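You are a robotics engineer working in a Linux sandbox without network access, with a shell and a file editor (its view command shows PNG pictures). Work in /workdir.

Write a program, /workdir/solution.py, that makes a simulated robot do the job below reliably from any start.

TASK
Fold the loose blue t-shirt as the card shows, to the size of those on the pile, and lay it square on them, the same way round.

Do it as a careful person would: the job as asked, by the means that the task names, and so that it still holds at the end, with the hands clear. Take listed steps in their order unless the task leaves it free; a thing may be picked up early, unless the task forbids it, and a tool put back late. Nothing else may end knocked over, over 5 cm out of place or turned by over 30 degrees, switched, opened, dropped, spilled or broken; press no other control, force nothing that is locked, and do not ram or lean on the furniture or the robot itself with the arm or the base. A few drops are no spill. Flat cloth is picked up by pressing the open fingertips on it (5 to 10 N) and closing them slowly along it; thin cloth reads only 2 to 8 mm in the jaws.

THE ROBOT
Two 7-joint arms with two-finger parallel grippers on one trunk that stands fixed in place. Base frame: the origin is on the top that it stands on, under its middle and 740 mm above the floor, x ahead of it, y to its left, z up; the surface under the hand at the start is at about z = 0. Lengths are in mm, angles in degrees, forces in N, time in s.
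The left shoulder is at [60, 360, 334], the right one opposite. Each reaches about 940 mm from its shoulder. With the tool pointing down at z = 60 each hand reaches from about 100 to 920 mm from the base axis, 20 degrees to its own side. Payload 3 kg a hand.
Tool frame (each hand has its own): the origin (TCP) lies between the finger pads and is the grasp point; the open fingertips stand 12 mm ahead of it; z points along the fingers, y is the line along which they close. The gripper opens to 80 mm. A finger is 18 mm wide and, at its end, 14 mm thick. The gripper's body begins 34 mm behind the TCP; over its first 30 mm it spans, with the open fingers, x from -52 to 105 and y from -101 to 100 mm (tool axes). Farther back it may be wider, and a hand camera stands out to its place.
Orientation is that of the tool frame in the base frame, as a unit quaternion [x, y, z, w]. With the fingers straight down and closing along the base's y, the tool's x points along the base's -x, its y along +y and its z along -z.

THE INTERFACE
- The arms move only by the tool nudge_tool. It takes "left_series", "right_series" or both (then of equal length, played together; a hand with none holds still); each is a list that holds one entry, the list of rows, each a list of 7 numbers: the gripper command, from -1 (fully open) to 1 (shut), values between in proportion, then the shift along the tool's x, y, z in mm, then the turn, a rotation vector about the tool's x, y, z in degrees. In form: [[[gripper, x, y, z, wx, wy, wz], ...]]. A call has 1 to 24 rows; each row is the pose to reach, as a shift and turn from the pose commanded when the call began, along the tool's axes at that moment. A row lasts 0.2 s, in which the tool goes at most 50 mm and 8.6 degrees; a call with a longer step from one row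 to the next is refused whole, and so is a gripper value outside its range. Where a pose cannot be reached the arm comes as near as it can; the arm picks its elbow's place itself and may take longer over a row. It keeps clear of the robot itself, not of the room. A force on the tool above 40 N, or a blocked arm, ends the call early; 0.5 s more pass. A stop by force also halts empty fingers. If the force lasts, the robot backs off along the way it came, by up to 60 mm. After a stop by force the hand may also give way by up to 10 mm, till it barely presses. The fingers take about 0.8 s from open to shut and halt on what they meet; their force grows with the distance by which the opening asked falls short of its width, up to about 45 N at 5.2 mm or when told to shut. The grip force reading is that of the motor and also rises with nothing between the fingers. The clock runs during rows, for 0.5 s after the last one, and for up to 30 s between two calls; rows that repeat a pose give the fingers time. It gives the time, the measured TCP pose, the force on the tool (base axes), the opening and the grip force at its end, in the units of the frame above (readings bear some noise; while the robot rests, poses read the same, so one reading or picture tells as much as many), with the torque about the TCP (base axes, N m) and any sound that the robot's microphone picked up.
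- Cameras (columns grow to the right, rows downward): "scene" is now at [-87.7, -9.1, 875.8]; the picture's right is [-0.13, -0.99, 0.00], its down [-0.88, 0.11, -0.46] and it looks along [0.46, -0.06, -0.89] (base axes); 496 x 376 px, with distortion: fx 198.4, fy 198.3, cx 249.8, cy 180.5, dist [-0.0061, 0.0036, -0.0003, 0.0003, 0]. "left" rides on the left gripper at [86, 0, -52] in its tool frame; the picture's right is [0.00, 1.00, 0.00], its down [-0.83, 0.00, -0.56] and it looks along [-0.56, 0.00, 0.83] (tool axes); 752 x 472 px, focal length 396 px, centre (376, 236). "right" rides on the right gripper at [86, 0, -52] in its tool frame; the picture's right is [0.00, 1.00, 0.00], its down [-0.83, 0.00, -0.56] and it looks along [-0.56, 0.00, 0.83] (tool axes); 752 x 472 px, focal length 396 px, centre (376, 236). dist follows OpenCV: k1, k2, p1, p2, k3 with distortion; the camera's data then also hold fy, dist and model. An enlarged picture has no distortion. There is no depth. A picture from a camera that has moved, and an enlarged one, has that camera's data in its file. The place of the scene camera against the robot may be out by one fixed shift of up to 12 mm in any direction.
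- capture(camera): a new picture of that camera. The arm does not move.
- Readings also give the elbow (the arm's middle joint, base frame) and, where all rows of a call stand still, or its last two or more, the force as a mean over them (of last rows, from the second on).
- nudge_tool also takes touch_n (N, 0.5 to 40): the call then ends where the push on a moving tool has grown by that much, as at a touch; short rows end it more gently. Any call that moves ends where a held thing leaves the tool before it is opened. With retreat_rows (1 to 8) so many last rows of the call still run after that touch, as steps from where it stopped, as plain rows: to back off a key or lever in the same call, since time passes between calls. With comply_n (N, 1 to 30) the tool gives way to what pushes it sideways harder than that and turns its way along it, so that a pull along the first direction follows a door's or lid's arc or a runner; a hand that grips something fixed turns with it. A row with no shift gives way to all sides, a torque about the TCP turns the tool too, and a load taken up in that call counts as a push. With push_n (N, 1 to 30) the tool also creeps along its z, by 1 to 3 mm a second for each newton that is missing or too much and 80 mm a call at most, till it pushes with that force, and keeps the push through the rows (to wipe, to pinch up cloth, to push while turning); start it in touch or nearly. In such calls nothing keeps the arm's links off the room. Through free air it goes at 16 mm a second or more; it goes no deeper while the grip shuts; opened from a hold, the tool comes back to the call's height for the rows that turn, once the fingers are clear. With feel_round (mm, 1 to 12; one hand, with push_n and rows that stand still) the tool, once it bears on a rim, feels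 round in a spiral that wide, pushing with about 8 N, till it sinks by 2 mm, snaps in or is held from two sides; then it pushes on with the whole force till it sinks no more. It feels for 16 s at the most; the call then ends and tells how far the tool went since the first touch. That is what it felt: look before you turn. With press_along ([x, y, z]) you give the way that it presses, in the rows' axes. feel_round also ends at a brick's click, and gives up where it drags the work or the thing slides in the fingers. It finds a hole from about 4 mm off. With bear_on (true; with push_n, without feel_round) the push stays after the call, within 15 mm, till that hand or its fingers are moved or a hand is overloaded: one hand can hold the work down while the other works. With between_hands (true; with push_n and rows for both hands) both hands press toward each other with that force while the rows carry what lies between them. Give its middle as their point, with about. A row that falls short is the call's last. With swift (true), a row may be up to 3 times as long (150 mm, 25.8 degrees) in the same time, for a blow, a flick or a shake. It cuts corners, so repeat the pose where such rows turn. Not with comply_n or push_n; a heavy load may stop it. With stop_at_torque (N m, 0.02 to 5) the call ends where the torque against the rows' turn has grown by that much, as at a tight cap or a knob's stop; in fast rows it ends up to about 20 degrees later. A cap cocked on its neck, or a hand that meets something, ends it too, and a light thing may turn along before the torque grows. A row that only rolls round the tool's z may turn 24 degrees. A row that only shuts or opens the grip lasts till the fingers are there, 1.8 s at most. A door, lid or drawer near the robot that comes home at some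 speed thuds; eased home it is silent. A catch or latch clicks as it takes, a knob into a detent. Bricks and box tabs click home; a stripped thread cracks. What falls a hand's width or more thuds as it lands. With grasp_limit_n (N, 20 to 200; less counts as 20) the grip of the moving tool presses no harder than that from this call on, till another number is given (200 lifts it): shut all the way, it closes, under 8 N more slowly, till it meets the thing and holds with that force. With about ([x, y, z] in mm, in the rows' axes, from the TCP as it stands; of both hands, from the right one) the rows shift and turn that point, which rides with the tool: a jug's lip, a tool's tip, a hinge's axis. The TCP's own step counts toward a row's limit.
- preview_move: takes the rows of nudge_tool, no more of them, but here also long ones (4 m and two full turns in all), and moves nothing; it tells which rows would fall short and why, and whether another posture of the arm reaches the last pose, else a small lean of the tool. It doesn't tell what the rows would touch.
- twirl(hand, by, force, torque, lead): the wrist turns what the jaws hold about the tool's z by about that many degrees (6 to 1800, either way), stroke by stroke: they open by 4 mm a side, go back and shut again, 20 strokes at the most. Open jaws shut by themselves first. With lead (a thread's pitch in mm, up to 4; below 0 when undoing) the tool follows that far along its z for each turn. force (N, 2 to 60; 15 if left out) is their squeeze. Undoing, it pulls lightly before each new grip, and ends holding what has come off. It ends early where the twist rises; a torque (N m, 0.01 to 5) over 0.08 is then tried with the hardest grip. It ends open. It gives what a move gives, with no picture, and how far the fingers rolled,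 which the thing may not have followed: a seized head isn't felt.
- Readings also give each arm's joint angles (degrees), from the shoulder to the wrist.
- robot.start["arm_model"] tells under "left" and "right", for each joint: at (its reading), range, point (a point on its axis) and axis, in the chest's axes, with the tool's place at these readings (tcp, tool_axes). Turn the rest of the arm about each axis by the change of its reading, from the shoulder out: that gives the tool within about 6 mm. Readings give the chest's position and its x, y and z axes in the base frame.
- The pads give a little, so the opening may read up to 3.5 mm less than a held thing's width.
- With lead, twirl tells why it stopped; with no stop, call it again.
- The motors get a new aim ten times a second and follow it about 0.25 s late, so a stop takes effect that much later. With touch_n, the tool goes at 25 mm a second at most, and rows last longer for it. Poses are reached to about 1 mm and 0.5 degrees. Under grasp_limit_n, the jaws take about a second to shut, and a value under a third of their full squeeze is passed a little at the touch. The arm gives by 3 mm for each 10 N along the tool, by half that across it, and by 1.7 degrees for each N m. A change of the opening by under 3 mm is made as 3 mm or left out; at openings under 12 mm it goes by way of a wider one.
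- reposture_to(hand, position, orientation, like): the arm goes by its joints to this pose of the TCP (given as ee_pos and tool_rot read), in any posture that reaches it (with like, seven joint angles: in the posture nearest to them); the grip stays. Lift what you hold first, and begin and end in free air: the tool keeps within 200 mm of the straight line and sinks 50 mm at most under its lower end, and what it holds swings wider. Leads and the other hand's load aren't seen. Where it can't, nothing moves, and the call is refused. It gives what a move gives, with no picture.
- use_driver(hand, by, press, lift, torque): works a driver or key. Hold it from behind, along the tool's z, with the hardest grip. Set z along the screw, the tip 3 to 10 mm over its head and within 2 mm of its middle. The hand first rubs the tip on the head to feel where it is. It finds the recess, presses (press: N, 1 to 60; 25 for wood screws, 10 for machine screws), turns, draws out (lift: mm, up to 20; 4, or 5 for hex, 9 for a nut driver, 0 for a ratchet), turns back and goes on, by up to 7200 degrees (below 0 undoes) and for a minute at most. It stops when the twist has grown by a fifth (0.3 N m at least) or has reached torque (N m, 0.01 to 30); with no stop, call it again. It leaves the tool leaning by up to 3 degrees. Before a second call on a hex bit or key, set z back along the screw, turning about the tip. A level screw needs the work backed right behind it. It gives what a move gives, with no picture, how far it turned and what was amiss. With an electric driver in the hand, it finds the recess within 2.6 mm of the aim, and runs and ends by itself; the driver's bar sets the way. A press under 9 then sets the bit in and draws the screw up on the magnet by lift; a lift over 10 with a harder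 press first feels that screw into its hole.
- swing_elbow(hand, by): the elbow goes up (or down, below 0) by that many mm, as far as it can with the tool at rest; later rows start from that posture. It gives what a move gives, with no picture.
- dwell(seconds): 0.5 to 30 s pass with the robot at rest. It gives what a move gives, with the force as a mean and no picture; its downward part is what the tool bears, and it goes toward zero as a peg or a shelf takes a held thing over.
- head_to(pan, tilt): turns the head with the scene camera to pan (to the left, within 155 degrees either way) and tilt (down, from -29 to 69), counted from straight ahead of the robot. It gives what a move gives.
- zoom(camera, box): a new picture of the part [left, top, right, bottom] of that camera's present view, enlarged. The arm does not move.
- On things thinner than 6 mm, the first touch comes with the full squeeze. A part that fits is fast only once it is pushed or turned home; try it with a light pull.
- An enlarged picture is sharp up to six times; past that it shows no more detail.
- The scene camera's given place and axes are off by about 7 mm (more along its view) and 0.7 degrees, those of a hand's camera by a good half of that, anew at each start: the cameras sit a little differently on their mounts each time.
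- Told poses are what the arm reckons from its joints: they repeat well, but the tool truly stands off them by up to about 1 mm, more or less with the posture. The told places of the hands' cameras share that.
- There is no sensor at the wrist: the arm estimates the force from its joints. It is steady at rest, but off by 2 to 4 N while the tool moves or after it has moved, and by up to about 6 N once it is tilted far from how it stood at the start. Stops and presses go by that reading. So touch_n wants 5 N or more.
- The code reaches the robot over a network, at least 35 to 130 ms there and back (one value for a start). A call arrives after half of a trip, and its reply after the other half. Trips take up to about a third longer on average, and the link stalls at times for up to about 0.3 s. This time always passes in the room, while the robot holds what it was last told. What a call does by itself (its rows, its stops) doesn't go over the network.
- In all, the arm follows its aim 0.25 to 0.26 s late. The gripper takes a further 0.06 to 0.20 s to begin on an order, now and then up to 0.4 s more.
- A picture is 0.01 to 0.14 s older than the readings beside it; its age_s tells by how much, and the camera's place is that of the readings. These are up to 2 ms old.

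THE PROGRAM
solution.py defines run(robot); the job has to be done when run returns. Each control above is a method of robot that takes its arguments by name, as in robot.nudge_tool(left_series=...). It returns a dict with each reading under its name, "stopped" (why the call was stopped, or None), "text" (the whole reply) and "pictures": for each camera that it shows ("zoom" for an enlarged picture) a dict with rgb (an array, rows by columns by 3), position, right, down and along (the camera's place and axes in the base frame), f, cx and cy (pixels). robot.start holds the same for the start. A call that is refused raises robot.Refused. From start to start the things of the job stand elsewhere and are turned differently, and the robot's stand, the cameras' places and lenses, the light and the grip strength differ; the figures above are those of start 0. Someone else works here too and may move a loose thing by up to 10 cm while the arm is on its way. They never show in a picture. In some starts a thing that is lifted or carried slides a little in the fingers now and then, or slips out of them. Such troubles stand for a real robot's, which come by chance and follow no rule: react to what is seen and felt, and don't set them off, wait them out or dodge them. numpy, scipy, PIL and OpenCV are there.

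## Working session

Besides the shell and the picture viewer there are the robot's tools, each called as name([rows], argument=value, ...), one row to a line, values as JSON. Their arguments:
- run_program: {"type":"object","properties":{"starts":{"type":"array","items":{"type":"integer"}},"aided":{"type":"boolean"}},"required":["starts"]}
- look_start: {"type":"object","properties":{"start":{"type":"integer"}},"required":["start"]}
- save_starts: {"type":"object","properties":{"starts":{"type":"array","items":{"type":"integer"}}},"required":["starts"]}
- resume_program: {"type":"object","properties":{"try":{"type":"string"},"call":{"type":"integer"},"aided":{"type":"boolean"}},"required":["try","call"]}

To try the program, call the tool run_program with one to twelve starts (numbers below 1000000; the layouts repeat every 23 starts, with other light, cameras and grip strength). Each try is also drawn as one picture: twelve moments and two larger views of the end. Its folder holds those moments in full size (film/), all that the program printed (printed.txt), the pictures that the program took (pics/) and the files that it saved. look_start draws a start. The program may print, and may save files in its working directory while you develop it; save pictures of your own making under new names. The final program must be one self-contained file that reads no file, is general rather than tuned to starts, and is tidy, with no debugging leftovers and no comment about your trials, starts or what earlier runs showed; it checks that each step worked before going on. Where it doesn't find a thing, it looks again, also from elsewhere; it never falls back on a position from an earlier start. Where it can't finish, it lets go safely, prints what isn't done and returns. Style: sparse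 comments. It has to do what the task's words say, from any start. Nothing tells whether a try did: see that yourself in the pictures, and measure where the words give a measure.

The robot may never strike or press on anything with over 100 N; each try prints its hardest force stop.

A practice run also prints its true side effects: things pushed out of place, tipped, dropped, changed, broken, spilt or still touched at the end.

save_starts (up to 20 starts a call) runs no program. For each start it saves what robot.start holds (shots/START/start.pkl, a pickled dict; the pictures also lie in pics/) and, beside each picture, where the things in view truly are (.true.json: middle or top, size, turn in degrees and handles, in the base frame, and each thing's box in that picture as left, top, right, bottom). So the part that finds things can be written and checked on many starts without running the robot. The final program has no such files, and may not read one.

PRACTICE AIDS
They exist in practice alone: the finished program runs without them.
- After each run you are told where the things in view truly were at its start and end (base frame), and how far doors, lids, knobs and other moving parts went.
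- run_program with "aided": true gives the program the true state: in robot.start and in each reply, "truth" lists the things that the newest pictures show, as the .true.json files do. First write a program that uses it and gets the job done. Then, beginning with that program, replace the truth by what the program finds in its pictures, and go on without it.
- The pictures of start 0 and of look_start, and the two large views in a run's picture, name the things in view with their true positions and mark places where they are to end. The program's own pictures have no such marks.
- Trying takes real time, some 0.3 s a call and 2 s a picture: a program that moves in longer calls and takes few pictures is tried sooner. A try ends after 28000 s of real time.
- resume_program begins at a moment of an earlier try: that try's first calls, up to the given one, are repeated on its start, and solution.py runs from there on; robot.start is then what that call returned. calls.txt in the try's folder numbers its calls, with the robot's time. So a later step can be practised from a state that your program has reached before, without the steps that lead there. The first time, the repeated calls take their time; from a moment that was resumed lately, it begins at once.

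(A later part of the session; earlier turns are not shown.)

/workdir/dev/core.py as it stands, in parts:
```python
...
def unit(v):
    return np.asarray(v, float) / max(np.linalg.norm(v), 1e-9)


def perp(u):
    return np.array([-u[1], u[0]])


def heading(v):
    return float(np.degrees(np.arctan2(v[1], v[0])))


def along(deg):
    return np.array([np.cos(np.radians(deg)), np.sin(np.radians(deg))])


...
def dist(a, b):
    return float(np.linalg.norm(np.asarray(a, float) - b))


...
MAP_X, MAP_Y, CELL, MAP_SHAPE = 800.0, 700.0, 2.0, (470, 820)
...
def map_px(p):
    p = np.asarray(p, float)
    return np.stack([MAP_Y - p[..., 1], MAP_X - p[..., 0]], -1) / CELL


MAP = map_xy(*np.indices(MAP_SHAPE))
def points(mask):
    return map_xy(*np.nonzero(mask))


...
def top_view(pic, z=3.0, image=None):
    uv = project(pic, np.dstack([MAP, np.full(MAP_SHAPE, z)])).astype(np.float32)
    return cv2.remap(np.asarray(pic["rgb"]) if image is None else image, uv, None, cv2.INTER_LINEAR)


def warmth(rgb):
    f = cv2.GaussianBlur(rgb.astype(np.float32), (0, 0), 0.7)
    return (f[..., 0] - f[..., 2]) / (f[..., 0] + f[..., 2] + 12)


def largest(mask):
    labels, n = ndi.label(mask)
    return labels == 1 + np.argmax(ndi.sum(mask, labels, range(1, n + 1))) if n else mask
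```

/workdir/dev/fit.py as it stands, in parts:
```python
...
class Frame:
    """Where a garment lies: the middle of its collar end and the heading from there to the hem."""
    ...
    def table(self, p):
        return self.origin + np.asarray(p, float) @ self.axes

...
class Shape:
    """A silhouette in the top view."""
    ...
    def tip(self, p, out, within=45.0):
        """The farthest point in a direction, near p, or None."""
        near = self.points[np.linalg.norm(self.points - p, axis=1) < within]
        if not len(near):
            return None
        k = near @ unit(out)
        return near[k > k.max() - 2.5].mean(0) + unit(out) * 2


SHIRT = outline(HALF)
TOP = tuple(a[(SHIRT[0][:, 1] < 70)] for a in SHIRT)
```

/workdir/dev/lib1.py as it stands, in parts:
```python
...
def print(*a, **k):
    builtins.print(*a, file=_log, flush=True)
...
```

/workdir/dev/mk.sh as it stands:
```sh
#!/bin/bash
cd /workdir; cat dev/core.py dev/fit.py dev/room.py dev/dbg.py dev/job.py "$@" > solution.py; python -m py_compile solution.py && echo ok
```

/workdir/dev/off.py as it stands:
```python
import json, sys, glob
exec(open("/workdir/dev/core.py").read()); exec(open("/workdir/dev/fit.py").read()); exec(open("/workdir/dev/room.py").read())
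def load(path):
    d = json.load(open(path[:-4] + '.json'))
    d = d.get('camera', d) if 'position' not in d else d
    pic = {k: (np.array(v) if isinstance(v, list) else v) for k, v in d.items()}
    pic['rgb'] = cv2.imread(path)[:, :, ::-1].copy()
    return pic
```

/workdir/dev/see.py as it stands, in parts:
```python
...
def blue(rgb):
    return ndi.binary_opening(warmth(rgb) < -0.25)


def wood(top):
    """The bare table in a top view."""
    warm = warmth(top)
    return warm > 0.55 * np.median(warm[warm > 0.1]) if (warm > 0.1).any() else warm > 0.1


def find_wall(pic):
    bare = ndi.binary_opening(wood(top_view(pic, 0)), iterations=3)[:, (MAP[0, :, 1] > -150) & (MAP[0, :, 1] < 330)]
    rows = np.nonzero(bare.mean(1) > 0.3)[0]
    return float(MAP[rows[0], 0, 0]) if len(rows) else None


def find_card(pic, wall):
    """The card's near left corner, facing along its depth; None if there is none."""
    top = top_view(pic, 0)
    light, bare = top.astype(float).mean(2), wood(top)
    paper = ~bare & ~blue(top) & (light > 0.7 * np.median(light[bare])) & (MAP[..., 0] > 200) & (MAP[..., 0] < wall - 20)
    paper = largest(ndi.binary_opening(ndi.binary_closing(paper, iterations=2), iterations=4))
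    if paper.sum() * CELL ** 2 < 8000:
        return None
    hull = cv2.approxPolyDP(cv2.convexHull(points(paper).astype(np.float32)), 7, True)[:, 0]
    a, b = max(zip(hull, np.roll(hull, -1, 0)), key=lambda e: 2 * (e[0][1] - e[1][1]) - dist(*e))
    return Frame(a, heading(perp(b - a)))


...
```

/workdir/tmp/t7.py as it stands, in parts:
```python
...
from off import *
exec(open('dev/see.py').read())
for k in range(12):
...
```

View /workdir/tmp/m.png

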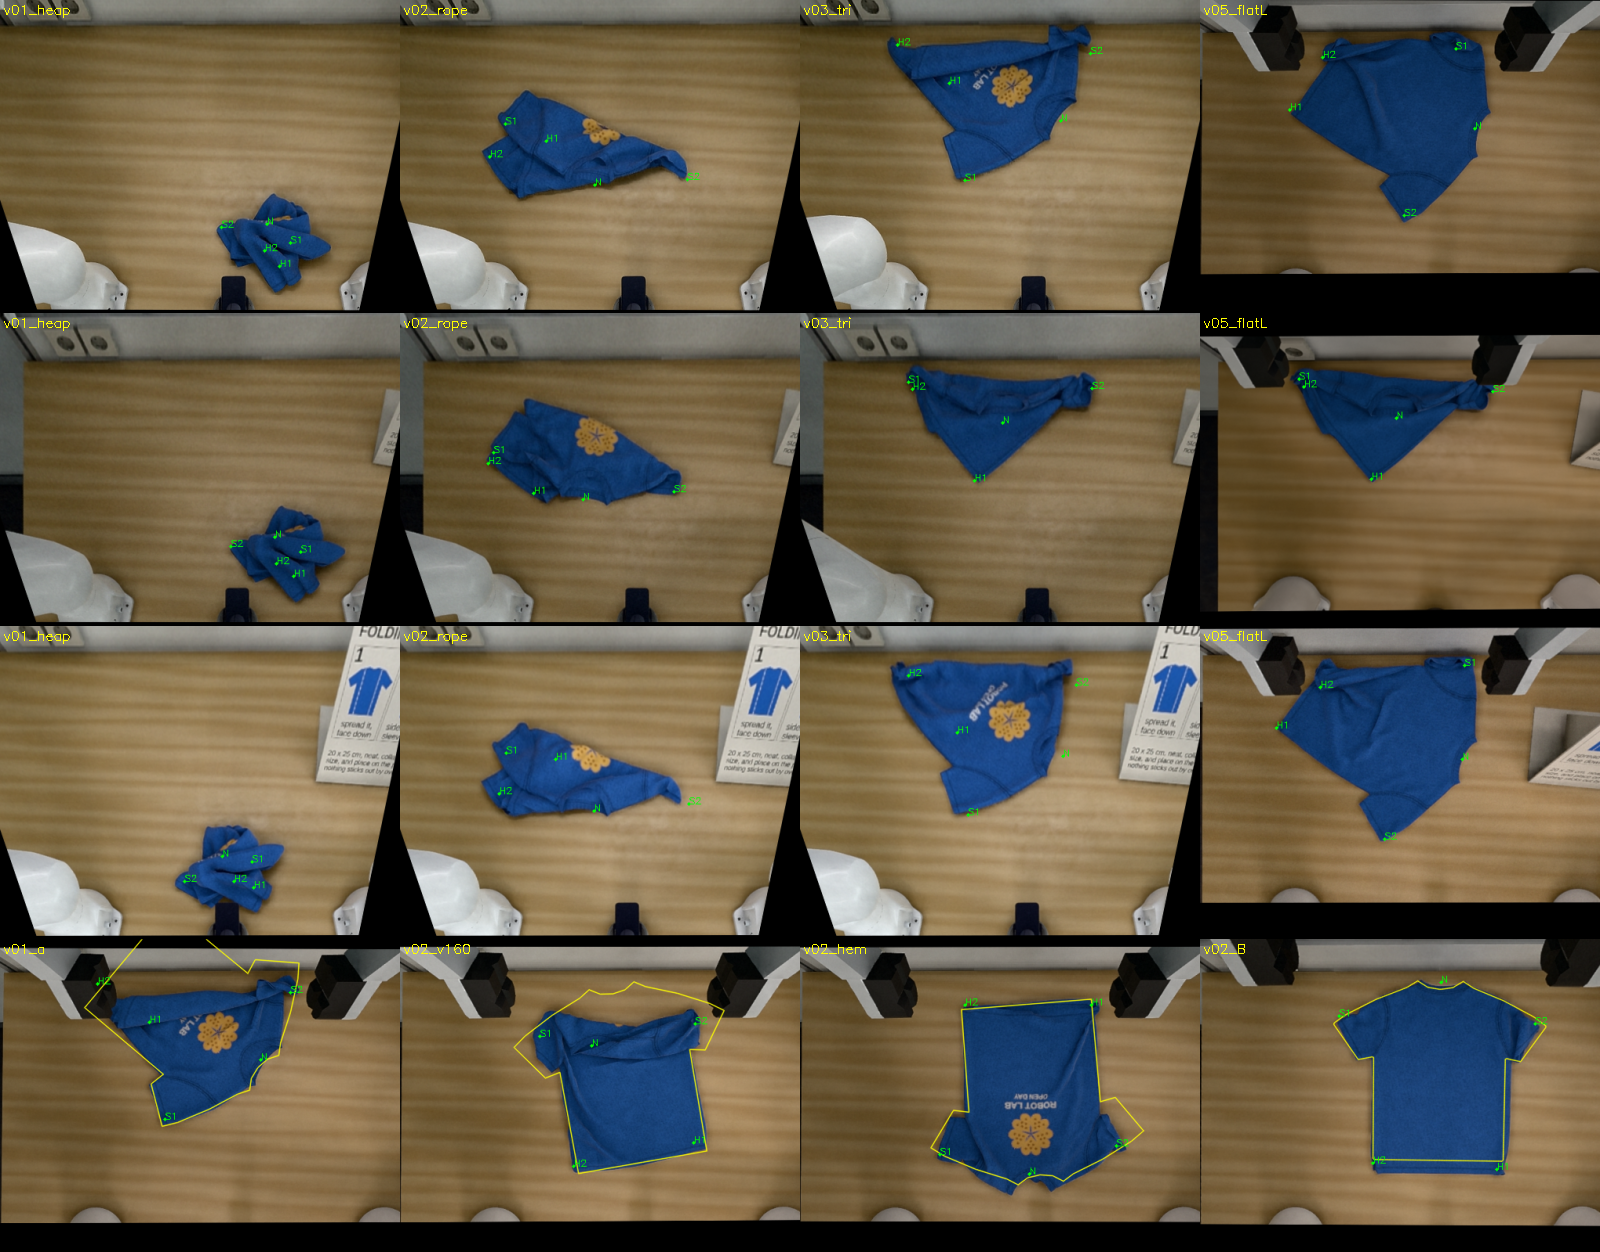

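```bash
cd /workdir; cp dev/job.py dev/job_old.py
python - <<'E'
import re
s=open('dev/see.py').read()
s=s.replace('''    paper = ~bare & ~blue(top) & (light > 0.7 * np.median(light[bare])) & (MAP[..., 0] > 200) & (MAP[..., 0] < wall - 20)
    paper = largest(ndi.binary_opening(ndi.binary_closing(paper, iterations=2), iterations=4))
''','''    paper = ~bare & ~blue(top) & (light > 0.5 * np.median(light[bare])) & (MAP[..., 0] > 200) & (MAP[..., 0] < wall - 20)
    paper = largest(ndi.binary_opening(ndi.binary_fill_holes(ndi.binary_closing(paper, iterations=2)), iterations=4))
''').replace('''    return Frame(a, heading(perp(b - a)))
''','''    front = Frame(a, heading(perp(b - a)))
    own = front.own(points(paper))
    return Frame(front.table([own[own[:, 1] < 25, 0].max(), 0]), front.heading)
''')
open('dev/see.py','w').write(s)
s=open('dev/fit.py').read()
s=s.replace('''        return near[k > k.max() - 2.5].mean(0) + unit(out) * 2
''','''        return near[k > k.max() - 2.5].mean(0) + unit(out) * 2

    def corners(self):
        """The outer corners: each one's place, the way out of it and how sharp it is."""
        found = []
        for p in cv2.approxPolyDP(cv2.convexHull(self.points.astype(np.float32)), 10, True)[:, 0].astype(float):
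            near = self.points[np.linalg.norm(self.points - p, axis=1) < 45]
            found.append((p, unit(p - near.mean(0)), 1 - len(near) * CELL ** 2 / (np.pi * 45 ** 2 / 2)))
        return found
''')
open('dev/fit.py','w').write(s)
E
cat tmp/t7.py | head -40
cat > tmp/t11.py <<'E'
exec(open('/workdir/dev/off.py').read()); exec(open('/workdir/dev/see.py').read())
import pickle
ims=[]
for k in range(12):
    d=pickle.load(open(f'/workdir/runs/041_start{k}/survey.pkl','rb'))
    pic,tr=d['over']; top=top_view(pic,6); sh=Shape(ndi.binary_fill_holes(largest(blue(top)&(MAP[...,1]>-380))))
    t=[t for t in tr if t['name']=='blue t-shirt'][0]
    wall=find_wall(pic); card=find_card(d['card'][0],wall)
    c=[t for t in d['card'][1] if 'card' in t['name']][0]; cf=Frame(c['centre'][:2],c['yaw'])
    cs=[np.array(c['centre'][:2])+a*c['size'][0]/2*along(c['yaw'])+b*c['size'][1]/2*perp(along(c['yaw'])) for a in(1,-1) for b in (1,-1)]
    print(k,wall,card.origin.round(),round(card.heading),min(cs,key=lambda p:dist(p,card.origin)).round(), c['yaw'])
    im=top[:,:,::-1].copy(); m=sh.points.mean(0)
    best=max(sh.corners(),key=lambda c:c[2]*0.5+unit(c[0]-m)@along(90))
    for p,o,s in sh.corners():
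        q=tuple(int(v) for v in map_px(p)); cv2.line(im,q,tuple(int(v) for v in map_px(p+o*40*s)),(0,0,255) if (p==best[0]).all() else (255,255,255),1)
    cv2.circle(im,tuple(int(v) for v in map_px(t['own_corners'][3][:2])),2,(0,255,0),-1)
    cc=map_px(m).astype(int); ims.append(cv2.resize(im[cc[1]-75:cc[1]+75,cc[0]-90:cc[0]+90],None,fx=2,fy=2))
cv2.imwrite('/workdir/tmp/m.png',np.vstack([np.hstack(ims[i:i+4]) for i in (0,4,8)]))
E
rm -f tmp/m.png; python tmp/t11.py
```

```text
import sys,pickle,time; sys.path.insert(0,'dev')
from off import *
exec(open('dev/see.py').read())
for k in range(12):
    S=pickle.load(open(f'runs/041_start{k}/survey.pkl','rb')); T={}
    for tr in [v[1] for v in S.values()]+[json.load(open(f))['things'] for f in glob.glob(f'shots/{k}/pics/*.true.json')]:
        for t in tr:
            if t['name'] not in T or t['centre'][2]>T[t['name']]['centre'][2]: T[t['name']]=t
    w=find_wall(S['over'][0]); c=find_card(S['card'][0],w); t=T['folding card']
    tf=Frame(t['centre'][:2],t['yaw']+90); s=f"{k} wall {w} card err {(c.origin-tf.table([210,-96.5])).round()} {c.heading-tf.heading:.1f}"
    t0=time.time(); f,h=find_pile([S['pile0'][0],S['pile1'][0]]); t=T.get('folded blue t-shirt')
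    if t: s+=f" | pile err {Frame(t['centre'][:2],t['yaw']+90).own(f.origin).round(1)} {f.heading-t['yaw']-90:.1f} h {h} vs {t['foot_top_z'][1]}"
    else: s+=f" | {f.origin.round()} {f.heading:.0f} {h}"
    print(s, round(time.time()-t0,1))
S=pickle.load(open(f'runs/041_start10/survey.pkl','rb'))
ims=[]
for z in (0,60):
    im=top_view(S['pile1'][0],z)[:,:,::-1].copy()
    cv2.circle(im,tuple(map_px(FOOT['right']).astype(int)),int(85/2),(0,0,255),1)
    for x in range(-100,301,100):
        for y in range(-700,-199,100): cv2.circle(im,tuple(map_px([x,y]).astype(int)),1,(0,255,0),-1)
    ims.append(cv2.resize(im[240:470,440:700],None,fx=2,fy=2))
cv2.imwrite('tmp/m.png',np.hstack(ims))Traceback (most recent call last):
  File "/workdir/tmp/t11.py", line 9, in <module>
    c=[t for t in d['card'][1] if 'card' in t['name']][0]; cf=Frame(c['centre'][:2],c['yaw'])
      ~~~~~~~~~~~~~~~~~~~~~~~~~~~~~~~~~~~~~~~~~~~~~~~~^^^
IndexError: list index out of range
```

View /workdir/tmp/m.png

```text
The path /workdir/tmp/m.png does not exist. Please provide a valid path.
```

```bash
cd /workdir; python - <<'E'
s=open('tmp/t11.py').read()
a=s.index("    c=[t for t in d['card']"); b=s.index("    im=top[:,:,::-1]")
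s=s[:a]+'''    c=[t for tr in [v[1] for v in d.values()]+[json.load(open(f))['things'] for f in glob.glob(f'/workdir/shots/{k}/pics/*.true.json')] for t in tr if 'card' in t['name']][0]
    print(k,wall,card.origin.round(),round(card.heading),(card.origin-Frame(c['centre'][:2],c['yaw']+90).table([210,-96.5])).round(), c['yaw']+90)
'''+s[b:]
open('tmp/t11.py','w').write(s)
E
python tmp/t11.py
```

```text
0 682.0 [ 416. -342.] -10 [8. 2.] -10.0
1 720.0 [ 515. -422.] -14 [1. 5.] -14.0
2 734.0 [ 449. -495.] 5 [3. 3.] 5.0
3 678.0 [ 445. -501.] -6 [2. 4.] -6.0
4 738.0 [ 459. -348.] -11 [4. 6.] -11.0
5 728.0 [ 371. -482.] 9 [-5. -2.] 9.0
6 728.0 [ 396. -328.] -4 [-7.  0.] -5.0Traceback (most recent call last):
  File "/workdir/tmp/t11.py", line 16, in <module>
    cc=map_px(m).astype(int); ims.append(cv2.resize(im[cc[1]-75:cc[1]+75,cc[0]-90:cc[0]+90],None,fx=2,fy=2))
                                         ~~~~~~~~~~^^^^^^^^^^^^^^^^^^^^^^^^^^^^^^^^^^^^^^^^^^^^^^^^^^^^^^^^
cv2.error: OpenCV(4.12.0) /io/opencv/modules/imgproc/src/resize.cpp:4208: error: (-215:Assertion failed) !ssize.empty() in function 'resize'
```

View /workdir/tmp/m.png

```text
The path /workdir/tmp/m.png does not exist. Please provide a valid path.
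```

```bash
cd /workdir; sed -i 's/largest(blue(top)&(MAP\[...,1\]>-380))/largest(blue(top)\&(MAP[...,1]>-380)\&(MAP[...,0]<find_wall(pic)-5))/' tmp/t11.py; python tmp/t11.py
```

```text
0 682.0 [ 416. -342.] -10 [8. 2.] -10.0
1 720.0 [ 515. -422.] -14 [1. 5.] -14.0
2 734.0 [ 449. -495.] 5 [3. 3.] 5.0
3 678.0 [ 445. -501.] -6 [2. 4.] -6.0
4 738.0 [ 459. -348.] -11 [4. 6.] -11.0
5 728.0 [ 371. -482.] 9 [-5. -2.] 9.0
6 728.0 [ 396. -328.] -4 [-7.  0.] -5.0Traceback (most recent call last):
  File "/workdir/tmp/t11.py", line 16, in <module>
    cc=map_px(m).astype(int); ims.append(cv2.resize(im[cc[1]-75:cc[1]+75,cc[0]-90:cc[0]+90],None,fx=2,fy=2))
                                         ~~~~~~~~~~^^^^^^^^^^^^^^^^^^^^^^^^^^^^^^^^^^^^^^^^^^^^^^^^^^^^^^^^
cv2.error: OpenCV(4.12.0) /io/opencv/modules/imgproc/src/resize.cpp:4208: error: (-215:Assertion failed) !ssize.empty() in function 'resize'
```

View /workdir/tmp/m.png

```text
The path /workdir/tmp/m.png does not exist. Please provide a valid path.
```

```bash
cd /workdir; cat > tmp/t12.py <<'E'
exec(open('/workdir/dev/off.py').read()); exec(open('/workdir/dev/see.py').read())
import pickle
ims=[]
for k in range(12):
    d=pickle.load(open(f'/workdir/runs/041_start{k}/survey.pkl','rb'))
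    pic,tr=d['over']; top=top_view(pic,6); im=top[:,:,::-1].copy()
    cs,_=cv2.findContours(blue(top).astype(np.uint8),cv2.RETR_LIST,cv2.CHAIN_APPROX_NONE); cv2.drawContours(im,cs,-1,(0,0,255),1)
    ims.append(cv2.resize(im[:440,50:600],None,fx=.7,fy=.7))
cv2.imwrite('/workdir/tmp/m.png',np.vstack([np.hstack(ims[i:i+4]) for i in (0,4,8)]))
E
python tmp/t12.py
```

```text
(no output)
```

View /workdir/tmp/m.png

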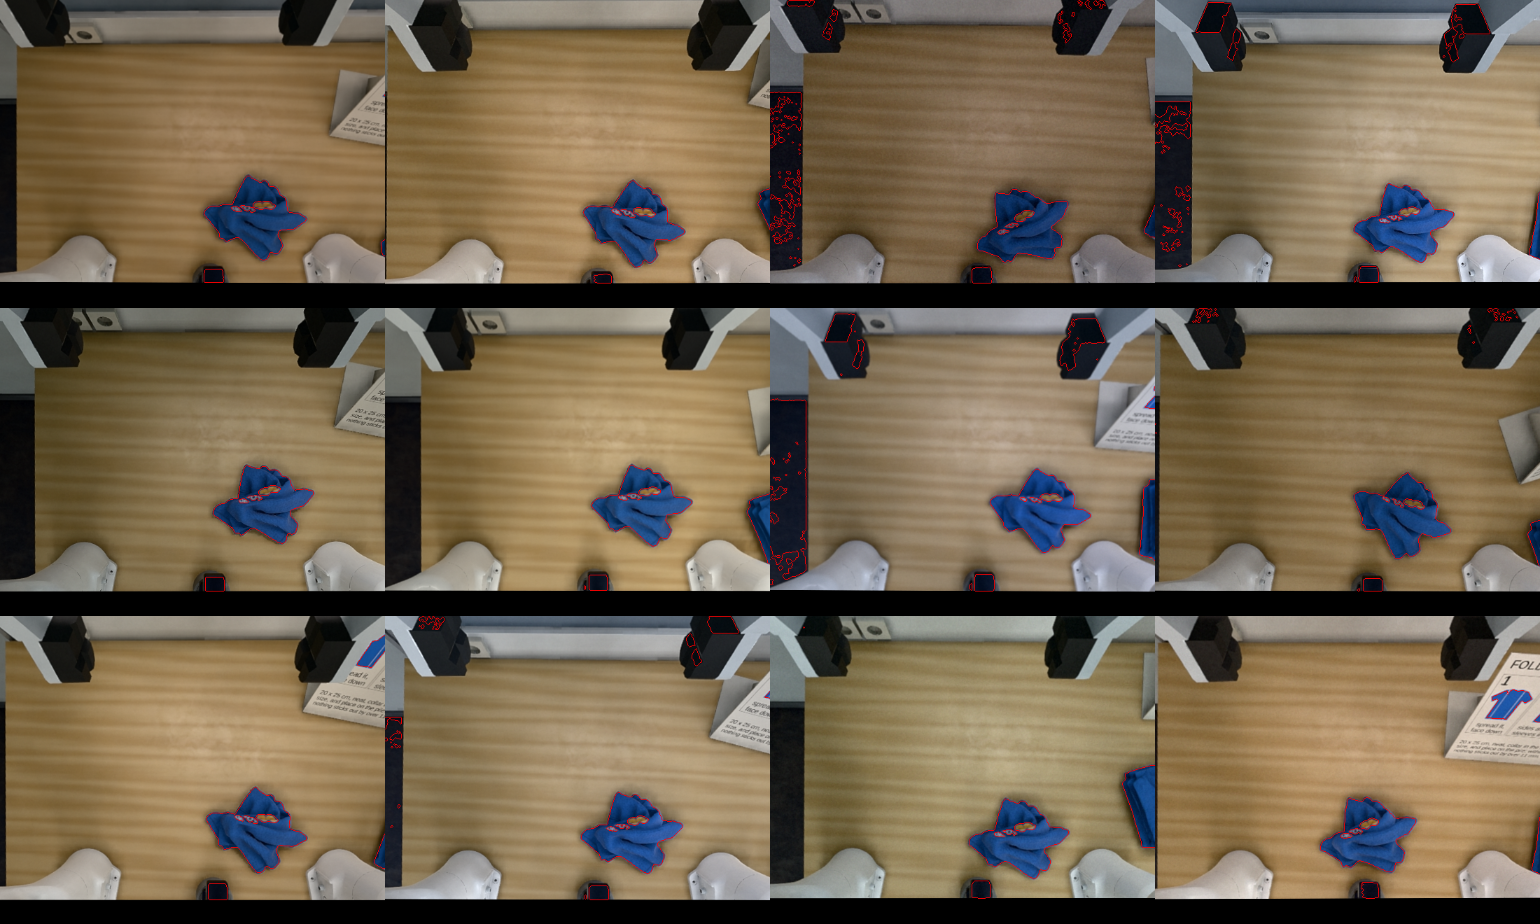

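```bash
cd /workdir; cat > tmp/t12.py <<'E'
exec(open('/workdir/dev/off.py').read()); exec(open('/workdir/dev/see.py').read())
import pickle
for k in range(12):
    d=pickle.load(open(f'/workdir/runs/041_start{k}/survey.pkl','rb'))
    pic,tr=d['over']; top=top_view(pic,6); f=cv2.GaussianBlur(top.astype(np.float32),(0,0),.7); B=blue(top)
    zone=(MAP[...,0]>70)&(MAP[...,0]<420)&(abs(MAP[...,1])<320)
    sh=ndi.binary_erosion(largest(B&zone)); other=B&~ndi.binary_dilation(sh,iterations=4)&(MAP[...,1]>-300)
    w=warmth(top); br=f[...,2]-f[...,0]; w2=br/(f[...,0]+f[...,2]+60)
    print(k,'shirt w',np.percentile(w[sh],[50,97]).round(2),'b-r',np.percentile(br[sh],[1,5,50]).round(),np.percentile(w2[sh],[1,5,50]).round(2),'| other',other.sum(),*( (np.percentile(w[other],[1,50]).round(2),np.percentile(br[other],[50,99]).round(),np.percentile(w2[other],[50,99]).round(2)) if other.any() else ()),'table',np.median(f[wood(top)],0).round(), np.median(w[wood(top)]).round(2))
E
python tmp/t12.py
```

```text
0 shirt w [-0.63 -0.46] b-r [47. 56. 78.] [0.32 0.36 0.45] | other 590 [-0.57 -0.43] [15. 81.] [0.19 0.43] table [131. 103.  65.] 0.32
1 shirt w [-0.57 -0.43] b-r [49. 63. 88.] [0.3  0.35 0.44] | other 648 [-0.61 -0.42] [ 47. 104.] [0.22 0.47] table [148. 120.  78.] 0.29
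2 shirt w [-0.69 -0.5 ] b-r [40. 53. 78.] [0.32 0.38 0.48] | other 12490 [-0.56 -0.31] [12. 24.] [0.14 0.26] table [114.  92.  65.] 0.25
3 shirt w [-0.63 -0.47] b-r [ 65.  78. 109.] [0.34 0.39 0.5 ] | other 13432 [-0.57 -0.31] [13. 32.] [0.15 0.3 ] table [156. 136. 106.] 0.19
4 shirt w [-0.58 -0.42] b-r [49. 60. 85.] [0.3  0.35 0.44] | other 580 [-0.48 -0.42] [15. 17.] [0.18 0.2 ] table [126. 107.  72.] 0.26
5 shirt w [-0.56 -0.42] b-r [56. 67. 94.] [0.31 0.35 0.44] | other 626 [-0.5  -0.39] [20. 22.] [0.2  0.23] table [158. 132.  88.] 0.27
6 shirt w [-0.65 -0.46] b-r [ 66.  78. 111.] [0.33 0.39 0.51] | other 28710 [-0.55 -0.33] [19. 30.] [0.18 0.29] table [146. 127. 100.] 0.17
7 shirt w [-0.67 -0.49] b-r [50. 62. 89.] [0.34 0.39 0.49] | other 1835 [-0.54 -0.29] [10. 23.] [0.12 0.24] table [124. 102.  66.] 0.29
8 shirt w [-0.59 -0.44] b-r [50. 64. 89.] [0.31 0.35 0.45] | other 657 [-0.48 -0.42] [18. 19.] [0.2  0.21] table [154. 127.  85.] 0.27
9 shirt w [-0.63 -0.46] b-r [ 61.  75. 105.] [0.34 0.39 0.49] | other 3724 [-0.55 -0.29] [15. 27.] [0.15 0.27] table [154. 132.  98.] 0.21
10 shirt w [-0.61 -0.45] b-r [56. 69. 98.] [0.33 0.37 0.47] | other 773 [-0.58 -0.41] [ 22. 114.] [0.22 0.47] table [151. 134.  94.] 0.21
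11 shirt w [-0.58 -0.42] b-r [56. 67. 94.] [0.3  0.35 0.45] | other 552 [-0.53 -0.35] [17. 26.] [0.17 0.26] table [161. 130.  87.] 0.28
```

```bash
cd /workdir; python - <<'E'
s=open('dev/see.py').read()
s=s.replace('''    return ndi.binary_opening(warmth(rgb) < -0.25)
''','''    sure = ndi.binary_opening(warmth(rgb, 100) < -0.21)
    return ndi.binary_opening((warmth(rgb) < -0.25) & ndi.binary_dilation(sure, iterations=2))
''')
open('dev/see.py','w').write(s)
s=open('dev/core.py').read()
s=s.replace('def warmth(rgb):','def warmth(rgb, dark=12):').replace('(f[..., 0] + f[..., 2] + 12)','(f[..., 0] + f[..., 2] + dark)')
open('dev/core.py','w').write(s)
E
python tmp/t11.py
```

```text
0 682.0 [ 416. -342.] -10 [8. 2.] -10.0
1 720.0 [ 515. -422.] -14 [1. 5.] -14.0
2 734.0 [ 449. -495.] 5 [3. 3.] 5.0
3 678.0 [ 445. -501.] -6 [2. 4.] -6.0
4 738.0 [ 459. -348.] -11 [4. 6.] -11.0
5 728.0 [ 371. -482.] 9 [-5. -2.] 9.0
6 728.0 [ 396. -328.] -4 [-7.  0.] -5.0
7 730.0 [ 297. -426.] 18 [-5.  1.] 18.0
8 738.0 [ 531. -242.] -10 [10. 11.] -11.0
9 680.0 [ 458. -316.] -16 [2. 7.] -14.0
10 732.0 [ 514. -471.] -2 [5. 2.] -2.0
11 730.0 [ 407. -218.] -4 [11.  6.] -4.0
```

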